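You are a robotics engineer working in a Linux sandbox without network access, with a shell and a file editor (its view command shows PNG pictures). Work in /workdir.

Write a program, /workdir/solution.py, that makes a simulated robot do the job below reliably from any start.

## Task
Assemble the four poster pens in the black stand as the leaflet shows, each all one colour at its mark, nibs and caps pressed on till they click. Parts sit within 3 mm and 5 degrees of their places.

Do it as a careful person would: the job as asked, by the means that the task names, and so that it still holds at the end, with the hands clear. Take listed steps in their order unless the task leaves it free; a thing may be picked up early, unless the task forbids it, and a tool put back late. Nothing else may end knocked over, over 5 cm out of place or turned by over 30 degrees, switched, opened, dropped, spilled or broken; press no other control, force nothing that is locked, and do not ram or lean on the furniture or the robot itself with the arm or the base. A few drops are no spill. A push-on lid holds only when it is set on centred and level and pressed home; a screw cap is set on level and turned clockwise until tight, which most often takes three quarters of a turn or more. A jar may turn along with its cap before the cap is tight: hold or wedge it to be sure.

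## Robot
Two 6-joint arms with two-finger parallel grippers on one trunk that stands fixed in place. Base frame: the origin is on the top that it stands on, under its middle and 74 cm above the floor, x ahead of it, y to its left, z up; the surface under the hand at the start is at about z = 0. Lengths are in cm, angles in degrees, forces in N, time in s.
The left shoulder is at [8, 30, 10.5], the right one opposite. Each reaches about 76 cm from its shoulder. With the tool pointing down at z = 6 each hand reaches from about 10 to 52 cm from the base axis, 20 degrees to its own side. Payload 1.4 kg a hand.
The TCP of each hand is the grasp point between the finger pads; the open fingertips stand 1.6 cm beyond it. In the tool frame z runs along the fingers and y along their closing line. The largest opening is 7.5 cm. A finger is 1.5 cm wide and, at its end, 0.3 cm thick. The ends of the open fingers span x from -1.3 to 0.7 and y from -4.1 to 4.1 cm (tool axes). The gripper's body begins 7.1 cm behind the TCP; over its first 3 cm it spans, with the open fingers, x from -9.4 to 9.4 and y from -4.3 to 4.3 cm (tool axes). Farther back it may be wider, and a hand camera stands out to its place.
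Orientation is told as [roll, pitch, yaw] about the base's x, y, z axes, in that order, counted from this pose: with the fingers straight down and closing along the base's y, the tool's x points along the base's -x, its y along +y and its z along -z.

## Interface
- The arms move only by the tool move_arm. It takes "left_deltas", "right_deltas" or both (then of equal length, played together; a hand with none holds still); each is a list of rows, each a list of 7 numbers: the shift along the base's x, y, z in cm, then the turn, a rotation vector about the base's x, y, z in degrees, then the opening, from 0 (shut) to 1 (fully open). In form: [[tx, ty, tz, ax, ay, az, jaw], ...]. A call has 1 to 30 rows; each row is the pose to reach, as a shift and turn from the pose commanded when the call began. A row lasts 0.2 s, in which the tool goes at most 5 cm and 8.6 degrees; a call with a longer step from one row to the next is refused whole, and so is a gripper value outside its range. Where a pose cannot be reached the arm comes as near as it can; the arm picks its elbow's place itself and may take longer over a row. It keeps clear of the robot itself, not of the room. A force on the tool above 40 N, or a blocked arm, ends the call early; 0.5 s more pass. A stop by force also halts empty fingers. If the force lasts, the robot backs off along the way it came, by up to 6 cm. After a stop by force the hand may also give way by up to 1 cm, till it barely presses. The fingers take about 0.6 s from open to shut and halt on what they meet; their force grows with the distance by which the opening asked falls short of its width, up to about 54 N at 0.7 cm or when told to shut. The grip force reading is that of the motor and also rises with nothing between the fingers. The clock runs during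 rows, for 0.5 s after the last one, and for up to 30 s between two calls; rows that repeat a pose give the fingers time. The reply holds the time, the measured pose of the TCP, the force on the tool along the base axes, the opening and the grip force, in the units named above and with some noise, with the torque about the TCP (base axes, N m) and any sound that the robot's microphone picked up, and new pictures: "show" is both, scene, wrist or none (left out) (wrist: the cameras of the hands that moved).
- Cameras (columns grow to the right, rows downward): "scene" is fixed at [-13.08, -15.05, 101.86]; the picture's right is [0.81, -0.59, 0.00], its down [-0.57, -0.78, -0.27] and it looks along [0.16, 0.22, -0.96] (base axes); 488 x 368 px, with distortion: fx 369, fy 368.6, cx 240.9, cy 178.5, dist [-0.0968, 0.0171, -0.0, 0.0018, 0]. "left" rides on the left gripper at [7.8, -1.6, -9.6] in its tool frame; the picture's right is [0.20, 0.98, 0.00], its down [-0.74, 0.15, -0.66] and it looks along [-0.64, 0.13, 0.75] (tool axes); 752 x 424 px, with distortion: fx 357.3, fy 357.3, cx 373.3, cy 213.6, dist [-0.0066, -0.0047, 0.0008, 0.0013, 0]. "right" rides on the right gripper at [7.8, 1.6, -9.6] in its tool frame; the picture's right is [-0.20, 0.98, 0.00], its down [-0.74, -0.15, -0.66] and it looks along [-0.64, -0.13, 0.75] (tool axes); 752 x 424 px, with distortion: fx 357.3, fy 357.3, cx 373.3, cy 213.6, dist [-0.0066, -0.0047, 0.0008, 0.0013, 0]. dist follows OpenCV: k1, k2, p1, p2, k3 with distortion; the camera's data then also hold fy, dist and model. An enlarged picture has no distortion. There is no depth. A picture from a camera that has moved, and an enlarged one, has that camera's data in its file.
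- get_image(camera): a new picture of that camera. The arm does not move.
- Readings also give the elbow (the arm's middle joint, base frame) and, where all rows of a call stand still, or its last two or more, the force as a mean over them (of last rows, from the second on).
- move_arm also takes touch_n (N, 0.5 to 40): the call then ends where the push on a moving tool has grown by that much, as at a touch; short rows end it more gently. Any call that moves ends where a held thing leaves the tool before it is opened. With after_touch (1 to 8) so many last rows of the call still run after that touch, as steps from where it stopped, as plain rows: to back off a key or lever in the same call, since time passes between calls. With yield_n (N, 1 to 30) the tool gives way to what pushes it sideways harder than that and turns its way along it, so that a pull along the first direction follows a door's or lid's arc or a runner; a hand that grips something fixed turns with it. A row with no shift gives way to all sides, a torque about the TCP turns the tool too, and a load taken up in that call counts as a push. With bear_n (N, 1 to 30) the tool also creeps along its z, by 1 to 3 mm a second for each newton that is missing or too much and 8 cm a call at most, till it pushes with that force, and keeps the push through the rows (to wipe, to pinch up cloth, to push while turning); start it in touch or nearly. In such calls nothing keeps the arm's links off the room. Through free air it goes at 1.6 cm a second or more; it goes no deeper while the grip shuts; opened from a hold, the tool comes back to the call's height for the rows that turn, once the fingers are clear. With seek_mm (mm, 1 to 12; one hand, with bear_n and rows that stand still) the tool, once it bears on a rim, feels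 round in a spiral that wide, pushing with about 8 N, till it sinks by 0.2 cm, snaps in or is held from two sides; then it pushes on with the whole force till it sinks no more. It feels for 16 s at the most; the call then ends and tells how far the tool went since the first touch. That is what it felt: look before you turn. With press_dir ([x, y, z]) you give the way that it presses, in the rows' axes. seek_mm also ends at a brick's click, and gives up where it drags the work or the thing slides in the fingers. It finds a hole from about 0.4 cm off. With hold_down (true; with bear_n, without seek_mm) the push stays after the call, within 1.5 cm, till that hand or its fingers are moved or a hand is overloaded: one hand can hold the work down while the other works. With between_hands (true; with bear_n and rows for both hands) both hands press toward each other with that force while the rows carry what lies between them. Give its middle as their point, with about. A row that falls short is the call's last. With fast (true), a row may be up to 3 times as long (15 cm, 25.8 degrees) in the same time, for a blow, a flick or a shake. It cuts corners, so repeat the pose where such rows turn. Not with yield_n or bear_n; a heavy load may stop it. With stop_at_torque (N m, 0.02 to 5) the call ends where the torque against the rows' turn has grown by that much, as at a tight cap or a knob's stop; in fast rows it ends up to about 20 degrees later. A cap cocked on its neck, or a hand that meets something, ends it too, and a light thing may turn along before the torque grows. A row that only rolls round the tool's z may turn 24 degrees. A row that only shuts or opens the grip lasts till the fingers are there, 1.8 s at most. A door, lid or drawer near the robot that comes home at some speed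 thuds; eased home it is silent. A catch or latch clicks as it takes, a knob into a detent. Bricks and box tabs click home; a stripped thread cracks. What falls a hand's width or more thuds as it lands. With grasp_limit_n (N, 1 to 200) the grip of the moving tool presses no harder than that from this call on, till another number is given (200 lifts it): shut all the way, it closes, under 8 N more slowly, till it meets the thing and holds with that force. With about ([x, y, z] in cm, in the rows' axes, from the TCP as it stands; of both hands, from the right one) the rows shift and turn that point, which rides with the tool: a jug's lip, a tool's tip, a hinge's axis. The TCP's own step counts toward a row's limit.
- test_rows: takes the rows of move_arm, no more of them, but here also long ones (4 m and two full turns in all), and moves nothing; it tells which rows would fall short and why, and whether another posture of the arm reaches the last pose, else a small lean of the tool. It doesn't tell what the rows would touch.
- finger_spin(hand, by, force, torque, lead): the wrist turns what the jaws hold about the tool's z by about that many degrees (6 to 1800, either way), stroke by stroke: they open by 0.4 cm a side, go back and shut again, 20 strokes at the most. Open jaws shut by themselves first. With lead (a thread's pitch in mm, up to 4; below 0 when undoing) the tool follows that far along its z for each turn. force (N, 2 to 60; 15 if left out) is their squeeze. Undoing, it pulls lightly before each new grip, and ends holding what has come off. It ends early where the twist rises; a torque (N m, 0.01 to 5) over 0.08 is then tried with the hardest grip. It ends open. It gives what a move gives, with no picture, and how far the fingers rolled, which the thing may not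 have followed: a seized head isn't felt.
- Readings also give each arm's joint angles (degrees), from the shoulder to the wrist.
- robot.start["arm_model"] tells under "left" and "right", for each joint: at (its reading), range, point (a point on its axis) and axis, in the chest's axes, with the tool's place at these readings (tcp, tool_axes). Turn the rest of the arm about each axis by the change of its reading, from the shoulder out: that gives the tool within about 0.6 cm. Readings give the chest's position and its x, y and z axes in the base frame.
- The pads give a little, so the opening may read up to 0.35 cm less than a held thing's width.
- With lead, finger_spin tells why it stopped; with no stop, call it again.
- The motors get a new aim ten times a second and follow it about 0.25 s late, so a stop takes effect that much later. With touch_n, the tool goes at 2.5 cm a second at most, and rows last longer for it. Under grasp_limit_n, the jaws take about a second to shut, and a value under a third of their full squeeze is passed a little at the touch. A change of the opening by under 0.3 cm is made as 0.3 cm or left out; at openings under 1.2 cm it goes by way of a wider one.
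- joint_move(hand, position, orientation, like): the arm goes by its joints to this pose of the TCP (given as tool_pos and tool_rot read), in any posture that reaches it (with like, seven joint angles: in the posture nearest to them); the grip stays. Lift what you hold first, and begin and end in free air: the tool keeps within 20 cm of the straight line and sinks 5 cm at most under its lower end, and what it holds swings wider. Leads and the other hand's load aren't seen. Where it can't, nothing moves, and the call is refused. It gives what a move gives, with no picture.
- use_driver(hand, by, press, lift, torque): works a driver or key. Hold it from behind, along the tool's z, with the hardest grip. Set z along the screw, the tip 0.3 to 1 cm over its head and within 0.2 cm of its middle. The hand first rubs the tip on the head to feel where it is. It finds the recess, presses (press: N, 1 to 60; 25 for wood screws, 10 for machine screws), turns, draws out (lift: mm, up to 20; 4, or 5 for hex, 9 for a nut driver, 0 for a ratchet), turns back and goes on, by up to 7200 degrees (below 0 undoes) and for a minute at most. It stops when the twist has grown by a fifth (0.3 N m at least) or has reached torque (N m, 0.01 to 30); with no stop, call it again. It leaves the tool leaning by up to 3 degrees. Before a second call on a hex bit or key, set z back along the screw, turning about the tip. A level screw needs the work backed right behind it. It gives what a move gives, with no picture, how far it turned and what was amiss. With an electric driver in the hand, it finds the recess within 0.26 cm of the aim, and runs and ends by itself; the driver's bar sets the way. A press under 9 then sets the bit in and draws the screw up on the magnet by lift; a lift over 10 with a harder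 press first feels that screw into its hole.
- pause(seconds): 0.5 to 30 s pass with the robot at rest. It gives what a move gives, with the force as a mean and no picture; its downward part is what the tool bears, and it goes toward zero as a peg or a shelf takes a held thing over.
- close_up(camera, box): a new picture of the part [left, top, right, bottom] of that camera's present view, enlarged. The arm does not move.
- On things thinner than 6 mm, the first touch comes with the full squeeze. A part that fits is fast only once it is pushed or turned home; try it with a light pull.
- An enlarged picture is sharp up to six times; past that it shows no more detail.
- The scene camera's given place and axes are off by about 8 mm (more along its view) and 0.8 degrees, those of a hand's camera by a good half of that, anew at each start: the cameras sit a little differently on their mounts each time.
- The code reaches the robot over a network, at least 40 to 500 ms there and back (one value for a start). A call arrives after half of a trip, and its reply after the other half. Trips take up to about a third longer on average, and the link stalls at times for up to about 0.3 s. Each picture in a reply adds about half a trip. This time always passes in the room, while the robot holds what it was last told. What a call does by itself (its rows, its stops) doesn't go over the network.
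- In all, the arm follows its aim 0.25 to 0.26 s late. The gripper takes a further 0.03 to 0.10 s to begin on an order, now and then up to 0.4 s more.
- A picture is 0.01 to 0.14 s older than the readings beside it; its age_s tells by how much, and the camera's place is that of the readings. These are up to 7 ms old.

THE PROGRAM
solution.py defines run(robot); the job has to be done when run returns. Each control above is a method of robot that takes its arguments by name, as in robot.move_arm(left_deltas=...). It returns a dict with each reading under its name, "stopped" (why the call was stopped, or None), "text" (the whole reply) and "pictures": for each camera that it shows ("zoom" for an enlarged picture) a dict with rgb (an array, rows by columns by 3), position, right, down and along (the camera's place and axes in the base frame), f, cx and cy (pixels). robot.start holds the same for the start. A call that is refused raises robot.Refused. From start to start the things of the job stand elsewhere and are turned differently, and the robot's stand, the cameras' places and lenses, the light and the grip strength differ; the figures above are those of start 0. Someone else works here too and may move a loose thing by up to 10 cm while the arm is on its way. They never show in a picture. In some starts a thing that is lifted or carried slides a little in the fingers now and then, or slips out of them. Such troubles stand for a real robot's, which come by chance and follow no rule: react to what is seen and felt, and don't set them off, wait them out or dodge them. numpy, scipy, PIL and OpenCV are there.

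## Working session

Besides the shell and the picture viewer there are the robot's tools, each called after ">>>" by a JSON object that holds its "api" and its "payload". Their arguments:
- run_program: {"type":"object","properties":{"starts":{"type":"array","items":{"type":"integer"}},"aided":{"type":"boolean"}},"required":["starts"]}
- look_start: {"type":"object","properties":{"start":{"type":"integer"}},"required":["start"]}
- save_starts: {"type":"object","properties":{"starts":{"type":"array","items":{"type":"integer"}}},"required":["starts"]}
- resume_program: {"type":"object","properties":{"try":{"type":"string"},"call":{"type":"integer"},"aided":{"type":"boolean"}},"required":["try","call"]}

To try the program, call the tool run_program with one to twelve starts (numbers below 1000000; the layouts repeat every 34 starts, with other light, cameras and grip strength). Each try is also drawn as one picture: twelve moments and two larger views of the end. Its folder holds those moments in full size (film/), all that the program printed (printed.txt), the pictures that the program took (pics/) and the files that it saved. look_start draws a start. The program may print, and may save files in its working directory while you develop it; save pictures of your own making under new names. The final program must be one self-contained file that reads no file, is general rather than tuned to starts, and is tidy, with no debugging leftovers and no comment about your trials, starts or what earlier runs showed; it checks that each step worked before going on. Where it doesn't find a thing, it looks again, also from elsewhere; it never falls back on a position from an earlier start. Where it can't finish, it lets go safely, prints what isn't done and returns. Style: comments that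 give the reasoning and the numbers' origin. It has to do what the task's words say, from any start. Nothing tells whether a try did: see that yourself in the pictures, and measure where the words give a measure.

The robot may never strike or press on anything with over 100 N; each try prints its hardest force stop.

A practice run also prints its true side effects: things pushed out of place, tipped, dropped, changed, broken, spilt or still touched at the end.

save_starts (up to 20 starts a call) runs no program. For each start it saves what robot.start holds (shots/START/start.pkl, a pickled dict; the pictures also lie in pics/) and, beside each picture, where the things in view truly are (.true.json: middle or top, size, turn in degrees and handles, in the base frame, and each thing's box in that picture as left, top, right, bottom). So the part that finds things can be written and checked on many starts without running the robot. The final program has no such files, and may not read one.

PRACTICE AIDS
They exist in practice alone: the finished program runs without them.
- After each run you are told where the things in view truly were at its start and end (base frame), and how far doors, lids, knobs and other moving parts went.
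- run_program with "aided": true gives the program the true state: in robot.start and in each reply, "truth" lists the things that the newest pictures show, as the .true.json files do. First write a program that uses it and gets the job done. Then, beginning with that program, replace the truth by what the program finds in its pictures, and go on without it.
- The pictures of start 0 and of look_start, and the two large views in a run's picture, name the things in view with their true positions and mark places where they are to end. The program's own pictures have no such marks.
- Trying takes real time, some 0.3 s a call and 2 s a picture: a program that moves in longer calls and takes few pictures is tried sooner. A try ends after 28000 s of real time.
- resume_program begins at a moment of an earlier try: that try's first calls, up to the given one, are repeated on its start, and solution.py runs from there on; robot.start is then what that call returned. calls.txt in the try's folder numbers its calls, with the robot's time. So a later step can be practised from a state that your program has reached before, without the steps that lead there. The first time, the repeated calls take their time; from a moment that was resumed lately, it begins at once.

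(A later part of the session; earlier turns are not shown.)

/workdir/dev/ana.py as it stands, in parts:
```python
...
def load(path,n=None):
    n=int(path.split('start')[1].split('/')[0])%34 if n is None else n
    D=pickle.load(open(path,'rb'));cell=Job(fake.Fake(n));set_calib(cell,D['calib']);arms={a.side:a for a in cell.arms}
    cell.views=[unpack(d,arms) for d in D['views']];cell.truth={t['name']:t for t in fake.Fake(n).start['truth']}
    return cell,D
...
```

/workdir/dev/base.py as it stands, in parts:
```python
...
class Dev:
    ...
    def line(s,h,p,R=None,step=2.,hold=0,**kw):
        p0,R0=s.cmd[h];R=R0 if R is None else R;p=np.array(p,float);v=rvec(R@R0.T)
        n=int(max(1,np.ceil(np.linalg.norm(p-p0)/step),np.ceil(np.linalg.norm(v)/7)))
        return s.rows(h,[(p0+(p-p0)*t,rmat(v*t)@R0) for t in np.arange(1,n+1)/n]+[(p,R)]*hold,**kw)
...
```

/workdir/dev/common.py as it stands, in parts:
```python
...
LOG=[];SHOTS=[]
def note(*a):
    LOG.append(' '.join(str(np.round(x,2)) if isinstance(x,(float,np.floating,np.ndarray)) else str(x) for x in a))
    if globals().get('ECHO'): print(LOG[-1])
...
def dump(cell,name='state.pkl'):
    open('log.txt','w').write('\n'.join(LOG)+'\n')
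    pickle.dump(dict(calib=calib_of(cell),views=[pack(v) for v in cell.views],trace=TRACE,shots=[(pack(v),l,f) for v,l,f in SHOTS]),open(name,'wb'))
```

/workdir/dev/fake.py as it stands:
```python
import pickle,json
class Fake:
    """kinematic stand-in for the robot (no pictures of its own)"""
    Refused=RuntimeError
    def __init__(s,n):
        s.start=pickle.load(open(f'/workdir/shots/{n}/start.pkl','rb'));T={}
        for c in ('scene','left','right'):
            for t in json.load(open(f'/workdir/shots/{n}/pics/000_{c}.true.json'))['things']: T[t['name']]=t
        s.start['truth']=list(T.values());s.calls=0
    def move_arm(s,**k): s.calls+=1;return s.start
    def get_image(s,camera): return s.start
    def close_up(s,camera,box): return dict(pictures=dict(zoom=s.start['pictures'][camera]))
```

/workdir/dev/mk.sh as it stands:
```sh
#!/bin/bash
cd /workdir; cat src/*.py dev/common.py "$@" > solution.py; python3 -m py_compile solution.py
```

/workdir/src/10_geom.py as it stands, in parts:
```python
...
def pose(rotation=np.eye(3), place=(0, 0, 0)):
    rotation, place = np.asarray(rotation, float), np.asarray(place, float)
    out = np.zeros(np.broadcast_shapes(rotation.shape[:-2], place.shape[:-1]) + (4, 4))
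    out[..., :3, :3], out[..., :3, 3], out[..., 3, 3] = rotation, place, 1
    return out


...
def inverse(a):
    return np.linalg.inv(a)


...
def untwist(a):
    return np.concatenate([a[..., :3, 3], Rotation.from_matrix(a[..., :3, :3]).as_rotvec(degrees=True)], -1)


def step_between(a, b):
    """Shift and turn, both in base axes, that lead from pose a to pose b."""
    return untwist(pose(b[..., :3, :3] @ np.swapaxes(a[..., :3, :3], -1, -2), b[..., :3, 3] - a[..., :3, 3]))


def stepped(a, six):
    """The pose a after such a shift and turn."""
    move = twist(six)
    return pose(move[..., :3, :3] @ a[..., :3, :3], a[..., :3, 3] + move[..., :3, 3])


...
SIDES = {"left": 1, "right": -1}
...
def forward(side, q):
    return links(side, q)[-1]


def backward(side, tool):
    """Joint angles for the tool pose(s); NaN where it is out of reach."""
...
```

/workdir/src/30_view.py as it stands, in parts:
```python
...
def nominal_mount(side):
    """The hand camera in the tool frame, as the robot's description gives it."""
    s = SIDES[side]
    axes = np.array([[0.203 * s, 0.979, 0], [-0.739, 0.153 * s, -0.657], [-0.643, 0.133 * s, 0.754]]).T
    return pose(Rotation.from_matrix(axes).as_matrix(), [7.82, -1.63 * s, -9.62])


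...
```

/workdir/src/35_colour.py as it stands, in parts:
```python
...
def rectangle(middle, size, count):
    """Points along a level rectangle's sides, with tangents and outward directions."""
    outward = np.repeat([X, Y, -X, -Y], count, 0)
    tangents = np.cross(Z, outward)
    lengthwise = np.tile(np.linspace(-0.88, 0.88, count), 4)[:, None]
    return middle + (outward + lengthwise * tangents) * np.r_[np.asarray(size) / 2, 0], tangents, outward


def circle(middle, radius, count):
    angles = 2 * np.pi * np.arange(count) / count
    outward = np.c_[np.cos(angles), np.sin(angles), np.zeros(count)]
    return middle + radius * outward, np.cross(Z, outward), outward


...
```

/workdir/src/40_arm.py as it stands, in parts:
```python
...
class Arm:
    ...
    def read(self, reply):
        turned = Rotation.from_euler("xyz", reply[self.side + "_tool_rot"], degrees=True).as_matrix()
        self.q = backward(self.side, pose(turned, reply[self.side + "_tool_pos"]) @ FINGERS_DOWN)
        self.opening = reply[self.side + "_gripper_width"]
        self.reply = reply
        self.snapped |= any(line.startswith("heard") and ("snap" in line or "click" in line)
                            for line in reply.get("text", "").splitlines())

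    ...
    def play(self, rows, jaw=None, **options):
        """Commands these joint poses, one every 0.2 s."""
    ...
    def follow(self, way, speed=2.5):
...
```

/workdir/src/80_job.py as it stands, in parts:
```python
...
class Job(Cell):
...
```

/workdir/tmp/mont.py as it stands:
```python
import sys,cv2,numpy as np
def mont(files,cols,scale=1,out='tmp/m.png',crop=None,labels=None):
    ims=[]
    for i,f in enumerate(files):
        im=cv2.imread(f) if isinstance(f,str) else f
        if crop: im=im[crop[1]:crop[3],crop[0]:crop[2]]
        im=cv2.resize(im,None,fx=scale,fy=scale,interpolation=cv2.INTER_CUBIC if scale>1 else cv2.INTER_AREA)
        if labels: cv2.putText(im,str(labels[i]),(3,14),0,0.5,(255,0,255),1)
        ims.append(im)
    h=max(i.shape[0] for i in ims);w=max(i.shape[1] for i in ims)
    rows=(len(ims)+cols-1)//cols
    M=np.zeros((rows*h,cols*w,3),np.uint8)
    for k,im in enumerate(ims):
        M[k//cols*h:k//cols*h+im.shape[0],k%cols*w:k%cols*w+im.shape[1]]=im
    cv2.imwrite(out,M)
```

```bash
cd /workdir; cat > tmp/t5.py <<'EOF'
exec(open('/workdir/dev/ana.py').read())
TR=pickle.load(open('tmp/traces.pkl','rb'));T=TR['runs/021_start4']
calls=[l.split() for l in open('runs/021_start4/calls.txt')];
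np.set_printoptions(precision=3)
def cam(j): return pose(Rotation.from_matrix(np.array([j['right'],j['down'],j['along']]).T).as_matrix(),j['position'])
files=sorted(glob.glob('runs/021_start4/pics/*.json'))[3:];pics=[c for c in calls if c[3] in('get_image','close_up')];print(len(files),len(pics))
Q={s:np.array([x[2] for x in T if x[0]==s]) for s in SIDES};tt={s:np.array([x[4] for x in T if x[0]==s]) for s in SIDES}
out=[];prev=None;pp=[]
for f,c in zip(files,pics):
    side=f.split('_')[-1][:-5] if 'zoom' not in f else side
    C=cam(json.load(open(f)));k=np.searchsorted(tt[side],float(c[1])+.06)-1
    if k<0: continue
    m=inverse(forward(side,Q[side][k]))@C
    if side=='left': out.append(np.r_[untwist(inverse(nominal_mount(side))@m),float(c[1])-tt[side][k]])
    if prev and prev[0]==(side,k): pp.append(untwist(inverse(prev[1])@C))
    prev=((side,k),C)
out=np.array(out);print(out[20:34]);print(np.median(out,0),1.48*np.median(abs(out-np.median(out,0)),0));print(np.array(pp).std(0),len(pp))
EOF
python3 tmp/t5.py
```

```text
205 205
[[-0.153 -0.059 -0.067 -0.045  0.104 -0.181  0.4  ]
 [-0.179 -0.073 -0.063 -0.038  0.091 -0.163  1.1  ]
 [-0.084 -0.017 -0.027 -0.056 -0.002  0.045  0.4  ]
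 [-0.091 -0.022 -0.033 -0.06  -0.007  0.048  1.1  ]
 [-0.132 -0.004 -0.053 -0.031  0.119 -0.003  0.4  ]
 [-0.133 -0.009 -0.045 -0.032  0.12  -0.007  1.1  ]
 [-0.133 -0.009 -0.045 -0.03   0.115 -0.011  1.9  ]
 [-0.014 -0.078 -0.079 -0.045 -0.049  0.008  0.5  ]
 [ 0.044  0.116  0.045  0.127  0.021  0.049  0.4  ]
 [ 0.044  0.116  0.045  0.127  0.019  0.054  1.1  ]
 [ 0.054 -0.021 -0.106 -0.024 -0.094 -0.096  0.4  ]
 [ 0.054 -0.021 -0.106 -0.024 -0.094 -0.096  1.   ]
 [-0.069 -0.035  0.038  0.107 -0.077  0.174  0.4  ]
 [-0.075  0.018  0.046  0.129 -0.168  0.249  1.   ]]
[-0.03  -0.009 -0.047 -0.044 -0.007  0.015  0.6  ] [0.091 0.051 0.046 0.083 0.057 0.065 0.444]
[0.004 0.007 0.003 0.004 0.011 0.009] 91
```

```bash
cd /workdir; cat > dev/e8.py <<'EOF'
def run(robot):
    job=Job(robot);arm=job.arms[0];rng=np.random.default_rng(1);R=[]
    arm.follow([arm.q,np.array([20,0,100,70,0,0.])]);robot.pause(seconds=2)
    r=robot.get_image(camera='left');note(list(r))
    base=forward('left',arm.command)
    for k in range(60):
        hold=[0,1,3,6][k%4]
        goal=stepped(base,np.r_[rng.normal(size=3)*[.15,.15,.5],0,0,0]);q=backward('left',goal)
        arm.play([q]*(1+hold));seq=[forward('left',arm.q)];t=[arm.reply['time_s']]
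        for _ in range(3):
            arm.read(robot.pause(seconds=.5));seq.append(forward('left',arm.q));t.append(arm.reply['time_s'])
        arm.play([q]);seq.append(forward('left',arm.q))
        arm.read(robot.pause(seconds=1));seq.append(forward('left',arm.q))
        R.append((hold,goal,np.array(seq),t,arm.reply['left_joint angles']))
    pickle.dump(R,open('R.pkl','wb'));print(LOG[0])
EOF
dev/mk.sh dev/e8.py
```

```text
(no output)
```

>>> {"api": "run_program", "payload": {"starts": [4]}}

```text
start 4: the program ran to its end; ended at 536 s after 363 calls; force stops 0; side effects: none; picture: runs/022_start4/film.png
truly, at the start (base frame, cm): iron pen stand middle [24.0, 11.9, 1.9], turned 79.0 degrees; red pen barrel middle [21.6, 33.0, 5.2], turned -90.0 degrees; red ink core middle [16.4, 38.0, 4.6], turned -90.0 degrees; yellow pen barrel middle [21.6, 43.0, 5.2], turned -90.0 degrees; green pen barrel middle [21.6, 28.0, 5.2], turned -90.0 degrees; green ink core middle [16.4, 43.0, 4.6], turned -90.0 degrees; blue pen barrel middle [21.6, 38.0, 5.2], turned -90.0 degrees; blue ink core middle [16.4, 33.0, 4.6], turned -90.0 degrees; red pen nib middle [16.4, -19.0, 2.7], turned -90.0 degrees; red pen cap middle [21.6, -4.0, 3.4], turned -90.0 degrees; yellow pen nib middle [16.4, -9.0, 2.7], turned -90.0 degrees; yellow pen cap middle [21.6, -14.0, 3.4], turned -90.0 degrees; green pen nib middle [16.4, -4.0, 2.7], turned -90.0 degrees; green pen cap middle [23.6, -23.2, 1.0], turned -96.0 degrees; blue pen cap middle [21.6, -9.0, 3.4], turned -90.0 degrees; barrel rack middle [19.0, 35.5, 1.2], turned -90.0 degrees
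truly, at the end (base frame, cm): iron pen stand middle [24.0, 11.9, 1.9], turned 79.0 degrees; red pen barrel middle [21.6, 33.0, 5.2], turned -90.0 degrees; red ink core middle [16.4, 38.0, 4.6], turned -90.0 degrees; yellow pen barrel middle [21.6, 43.0, 5.2], turned -90.0 degrees; green pen barrel middle [21.6, 28.0, 5.2], turned -90.0 degrees; green ink core middle [16.4, 43.0, 4.6], turned -90.0 degrees; blue pen barrel middle [21.6, 38.0, 5.2], turned -90.0 degrees; blue ink core middle [16.4, 33.0, 4.6], turned -90.0 degrees; red pen nib middle [16.4, -19.0, 2.7], turned -90.0 degrees; red pen cap middle [21.6, -4.0, 3.4], turned -90.0 degrees; yellow pen nib middle [16.4, -9.0, 2.7], turned -90.0 degrees; yellow pen cap middle [21.6, -14.0, 3.4], turned -90.0 degrees; green pen nib middle [16.4, -4.0, 2.7], turned -90.0 degrees; green pen cap middle [23.6, -23.2, 1.0], turned -96.0 degrees; blue pen cap middle [21.6, -9.0, 3.4], turned -90.0 degrees; barrel rack middle [19.0, 35.5, 1.2], turned -90.0 degrees
['stopped', 'text', 'taken', 'pictures']
```

```bash
cd /workdir; cat > tmp/t6.py <<'EOF'
exec(open('/workdir/dev/ana.py').read())
R=pickle.load(open(glob.glob('runs/022*/R.pkl')[0],'rb'));np.set_printoptions(precision=3)
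for h in (0,1,3,6):
    D=np.array([step_between(r[2][:-1],r[2][1:]) for r in R if r[0]==h]);print('hold',h);print(np.sqrt((D**2).mean(0)))
for r in R[:3]: print(step_between(r[1],r[2]),np.diff(r[3]))
E=np.array([step_between(r[1],r[2][3]) for r in R]);G=np.array([r[1][:3,3] for r in R]);dG=np.diff(G,axis=0)
for a,b in zip(dG[:24],E[1:]): print(a,b)
EOF
python3 tmp/t6.py
```

```text
hold 0
[[0.011 0.021 0.019 0.038 0.057 0.052]
 [0.004 0.004 0.003 0.    0.    0.   ]
 [0.005 0.006 0.007 0.012 0.034 0.   ]
 [0.005 0.003 0.004 0.    0.    0.   ]
 [0.004 0.003 0.004 0.024 0.009 0.026]]
hold 1
[[0.004 0.009 0.006 0.    0.    0.026]
 [0.006 0.004 0.004 0.009 0.024 0.   ]
 [0.004 0.003 0.006 0.    0.    0.026]
 [0.005 0.004 0.004 0.009 0.024 0.   ]
 [0.006 0.006 0.004 0.015 0.042 0.026]]
hold 3
[[0.006 0.005 0.003 0.012 0.034 0.   ]
 [0.005 0.    0.005 0.012 0.034 0.   ]
 [0.003 0.003 0.006 0.012 0.034 0.026]
 [0.004 0.005 0.005 0.012 0.034 0.   ]
 [0.009 0.004 0.008 0.009 0.024 0.   ]]
hold 6
[[0.004 0.004 0.005 0.009 0.024 0.   ]
 [0.005 0.004 0.007 0.012 0.034 0.   ]
 [0.004 0.    0.004 0.    0.    0.   ]
 [0.005 0.004 0.004 0.009 0.024 0.   ]
 [0.004 0.008 0.008 0.009 0.024 0.045]]
[[-0.072 -0.161 -0.191 -0.112  0.598 -0.183]
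 [-0.072 -0.161 -0.181 -0.112  0.598 -0.183]
 [-0.072 -0.161 -0.181 -0.112  0.598 -0.183]
 [-0.062 -0.151 -0.171 -0.078  0.504 -0.183]
 [-0.062 -0.151 -0.171 -0.078  0.504 -0.183]
 [-0.062 -0.151 -0.161 -0.078  0.504 -0.183]] [1.4 1.4 1.4]
[[ 0.125 -0.114 -0.099 -0.009  0.316 -0.183]
 [ 0.125 -0.114 -0.089 -0.009  0.316 -0.183]
 [ 0.125 -0.114 -0.089 -0.009  0.316 -0.183]
 [ 0.125 -0.114 -0.089 -0.009  0.316 -0.183]
 [ 0.125 -0.114 -0.089 -0.009  0.316 -0.183]
 [ 0.125 -0.104 -0.079 -0.009  0.316 -0.183]] [1.4 1.4 1.4]
[[ 0.02  -0.065 -0.048 -0.009  0.316 -0.183]
 [ 0.02  -0.065 -0.048 -0.009  0.316 -0.183]
 [ 0.02  -0.065 -0.048 -0.009  0.316 -0.183]
 [ 0.02  -0.065 -0.038 -0.009  0.316 -0.183]
 [ 0.02  -0.055 -0.038  0.025  0.222 -0.183]
 [ 0.02  -0.055 -0.038  0.025  0.222 -0.183]] [1.3 1.4 1.4]
[-0.247  0.013  0.058] [ 0.125 -0.114 -0.089 -0.009  0.316 -0.183]
[ 0.115 -0.049 -0.041] [ 0.02  -0.065 -0.038 -0.009  0.316 -0.183]
[ 0.125 -0.083  0.091] [-0.015  0.018  0.021  0.059  0.128 -0.183]
[-0.155 -0.029 -0.514] [ 0.01   0.007 -0.004 -0.043  0.41  -0.283]
[0.2   0.03  0.095] [-0.15  -0.014 -0.069 -0.009  0.316 -0.183]
[-0.207 -0.045  0.15 ] [ 0.067  0.031 -0.18   0.025  0.222 -0.283]
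[0.076 0.233 0.499] [-0.029 -0.092 -0.169  0.059  0.128 -0.183]
[-0.365 -0.477 -0.591] [-0.044  0.076  0.032 -0.043  0.41  -0.183]
[0.343 0.315 0.196] [-0.117 -0.1    0.006  0.093  0.034 -0.083]
[ 0.381 -0.199 -0.297] [-0.188 -0.041  0.043 -0.068  0.188 -0.2  ]
[-0.011  0.264  0.52 ] [ 0.013 -0.095  0.053  0.127 -0.061 -0.183]
[-0.384 -0.344 -0.248] [ 0.027  0.039 -0.039 -0.043  0.41  -0.183]
[ 0.093  0.063 -0.425] [ 0.013  0.006  0.056 -0.009  0.316 -0.183]
[-0.027  0.042  0.292] [-0.07  -0.036 -0.206 -0.078  0.504 -0.183]
[ 0.025  0.147 -0.204] [-0.035 -0.063  0.028 -0.009  0.316 -0.183]
[0.075 0.128 0.414] [ 0.001 -0.021  0.004  0.127 -0.06  -0.083]
[-0.212 -0.024 -0.411] [ 0.032  0.003  0.025 -0.01   0.316 -0.083]
[ 0.255 -0.271  0.708] [-0.112  0.103 -0.093  0.059  0.128 -0.183]
[-0.135 -0.027 -0.614] [ 0.003  0.03   0.041  0.025  0.222 -0.183]
[ 0.011  0.228 -0.334] [-0.019 -0.049  0.096  0.025  0.222 -0.183]
[-0.174 -0.011  0.258] [ 0.076 -0.058 -0.122 -0.044  0.41  -0.083]
[ 0.201  0.084 -0.591] [ 0.034 -0.012  0.209  0.127 -0.061 -0.183]
[0.003 0.07  0.676] [-0.079 -0.071 -0.077  0.059  0.128 -0.183]
[-0.16  -0.071  0.275] [-0.019  0.009 -0.182 -0.01   0.316 -0.083]
```

```bash
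cd /workdir; cat >> tmp/t5.py <<'EOF'
print('----')
C_={s:np.array([x[1] for x in T if x[0]==s]) for s in SIDES};G={}
seen=set()
for f,c in zip(files,pics):
    side=f.split('_')[-1][:-5] if 'zoom' not in f else side
    C=cam(json.load(open(f)));k=np.searchsorted(tt[side],float(c[1])+.06)-1
    if k<1 or (side,k) in seen: continue
    seen.add((side,k));d=abs(C_[side][k]-C_[side][k-1]).max()
    e=step_between(forward(side,Q[side][k]),C@inverse(nominal_mount(side)))
    G.setdefault((side,'jaw' if d<1e-9 else 'small' if d<3 else 'mid' if d<12 else 'travel'),[]).append(np.r_[e,float(c[1])-tt[side][k]])
for k,v in G.items(): v=np.array(v);print(k,len(v),v.mean(0),v.std(0))
print(np.array(G['left','small'])[:12])
EOF
python3 tmp/t5.py | sed -n '/----/,$p'
```

```text
----
('left', 'jaw') 18 [-0.083 -0.036  0.02  -0.037 -0.103  0.017  0.478] [0.024 0.015 0.012 0.023 0.026 0.034 0.097]
('right', 'jaw') 4 [ 0.061 -0.038 -0.02  -0.044 -0.106 -0.023  0.475] [0.014 0.009 0.013 0.027 0.028 0.021 0.083]
('right', 'mid') 3 [ 0.046 -0.048 -0.057 -0.124 -0.079  0.031  0.6  ] [0.015 0.014 0.072 0.075 0.013 0.036 0.141]
('right', 'travel') 10 [ 0.075 -0.017 -0.024 -0.037 -0.09  -0.009  0.44 ] [0.019 0.013 0.014 0.039 0.021 0.023 0.128]
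('left', 'travel') 39 [-0.095 -0.037  0.021 -0.027 -0.084  0.003  0.451] [0.019 0.019 0.024 0.043 0.032 0.057 0.093]
('left', 'mid') 19 [-0.079 -0.045  0.052 -0.081 -0.127 -0.008  0.753] [0.021 0.026 0.05  0.069 0.063 0.042 0.583]
('left', 'small') 13 [-0.092 -0.022  0.032 -0.028 -0.093  0.009  0.462] [0.017 0.022 0.015 0.033 0.027 0.036 0.121]
('right', 'small') 4 [ 0.066 -0.036 -0.025 -0.041 -0.099  0.009  0.475] [0.01  0.005 0.01  0.027 0.03  0.025 0.13 ]
[[-0.08   0.007  0.043 -0.055 -0.109 -0.025  0.4  ]
 [-0.09  -0.025  0.04  -0.008 -0.094  0.008  0.4  ]
 [-0.12  -0.038  0.024  0.005 -0.055  0.06   0.3  ]
 [-0.13  -0.017  0.036 -0.027 -0.092  0.035  0.3  ]
 [-0.099  0.006  0.032 -0.082 -0.064 -0.025  0.4  ]
 [-0.085 -0.051  0.053  0.027 -0.069 -0.019  0.3  ]
 [-0.082 -0.057  0.016 -0.066 -0.124 -0.035  0.5  ]
 [-0.085 -0.043 -0.006 -0.032 -0.156  0.005  0.4  ]
 [-0.103 -0.004  0.048 -0.041 -0.075  0.033  0.6  ]
 [-0.084 -0.038  0.042 -0.064 -0.112 -0.033  0.6  ]
 [-0.08  -0.023  0.028  0.022 -0.096  0.046  0.6  ]
 [-0.089  0.01   0.019 -0.036 -0.073 -0.013  0.6  ]]
```

```bash
cd /workdir; cat > tmp/t7.py <<'EOF'
exec(open('/workdir/dev/ana.py').read())
R=pickle.load(open(glob.glob('runs/022*/R.pkl')[0],'rb'));np.set_printoptions(precision=3)
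TR=pickle.load(open('tmp/traces.pkl','rb'))
sets=[(np.array([backward('left',r[1]) for r in R]),np.array([backward('left',r[2][3]) for r in R]),np.ones(60,bool))]
for p,side in (('runs/021_start4','left'),('runs/021_start4','right'),('runs/021_start7','left')):
    t=[x for x in TR[p] if x[0]==side];c=np.array([x[1] for x in t]);q=np.array([x[2] for x in t]);F=np.array([x[5] for x in t])
    dc=abs(np.diff(c,axis=0,prepend=c[:1])).max(1);free=abs(F).max(1)<2.2
    sets.append((c,q,free&np.roll(free,1)&(dc>0)&(dc<10)))
W=300;im=np.full((W*4,W*6,3),255,np.uint8)
for row,(c,q,ok) in enumerate(sets):
    want=c-np.roll(q,1,0);lead=c-q;ok[0]=False
    for j in range(6):
        cv2.line(im,(j*W+W//2,row*W),(j*W+W//2,row*W+W),(200,200,200));cv2.line(im,(j*W,row*W+W//2),(j*W+W,row*W+W//2),(200,200,200));cv2.rectangle(im,(j*W,row*W),(j*W+W,row*W+W),0)
        for a,b in zip(want[ok,j],lead[ok,j]): cv2.circle(im,(int(j*W+W/2+np.clip(a/3,-.98,.98)*W/2),int(row*W+W/2-np.clip(b/1,-.98,.98)*W/2)),2,(200,0,0),-1)
cv2.imwrite('tmp/a.png',im)
EOF
python3 tmp/t7.py
```

```text
(no output)
```

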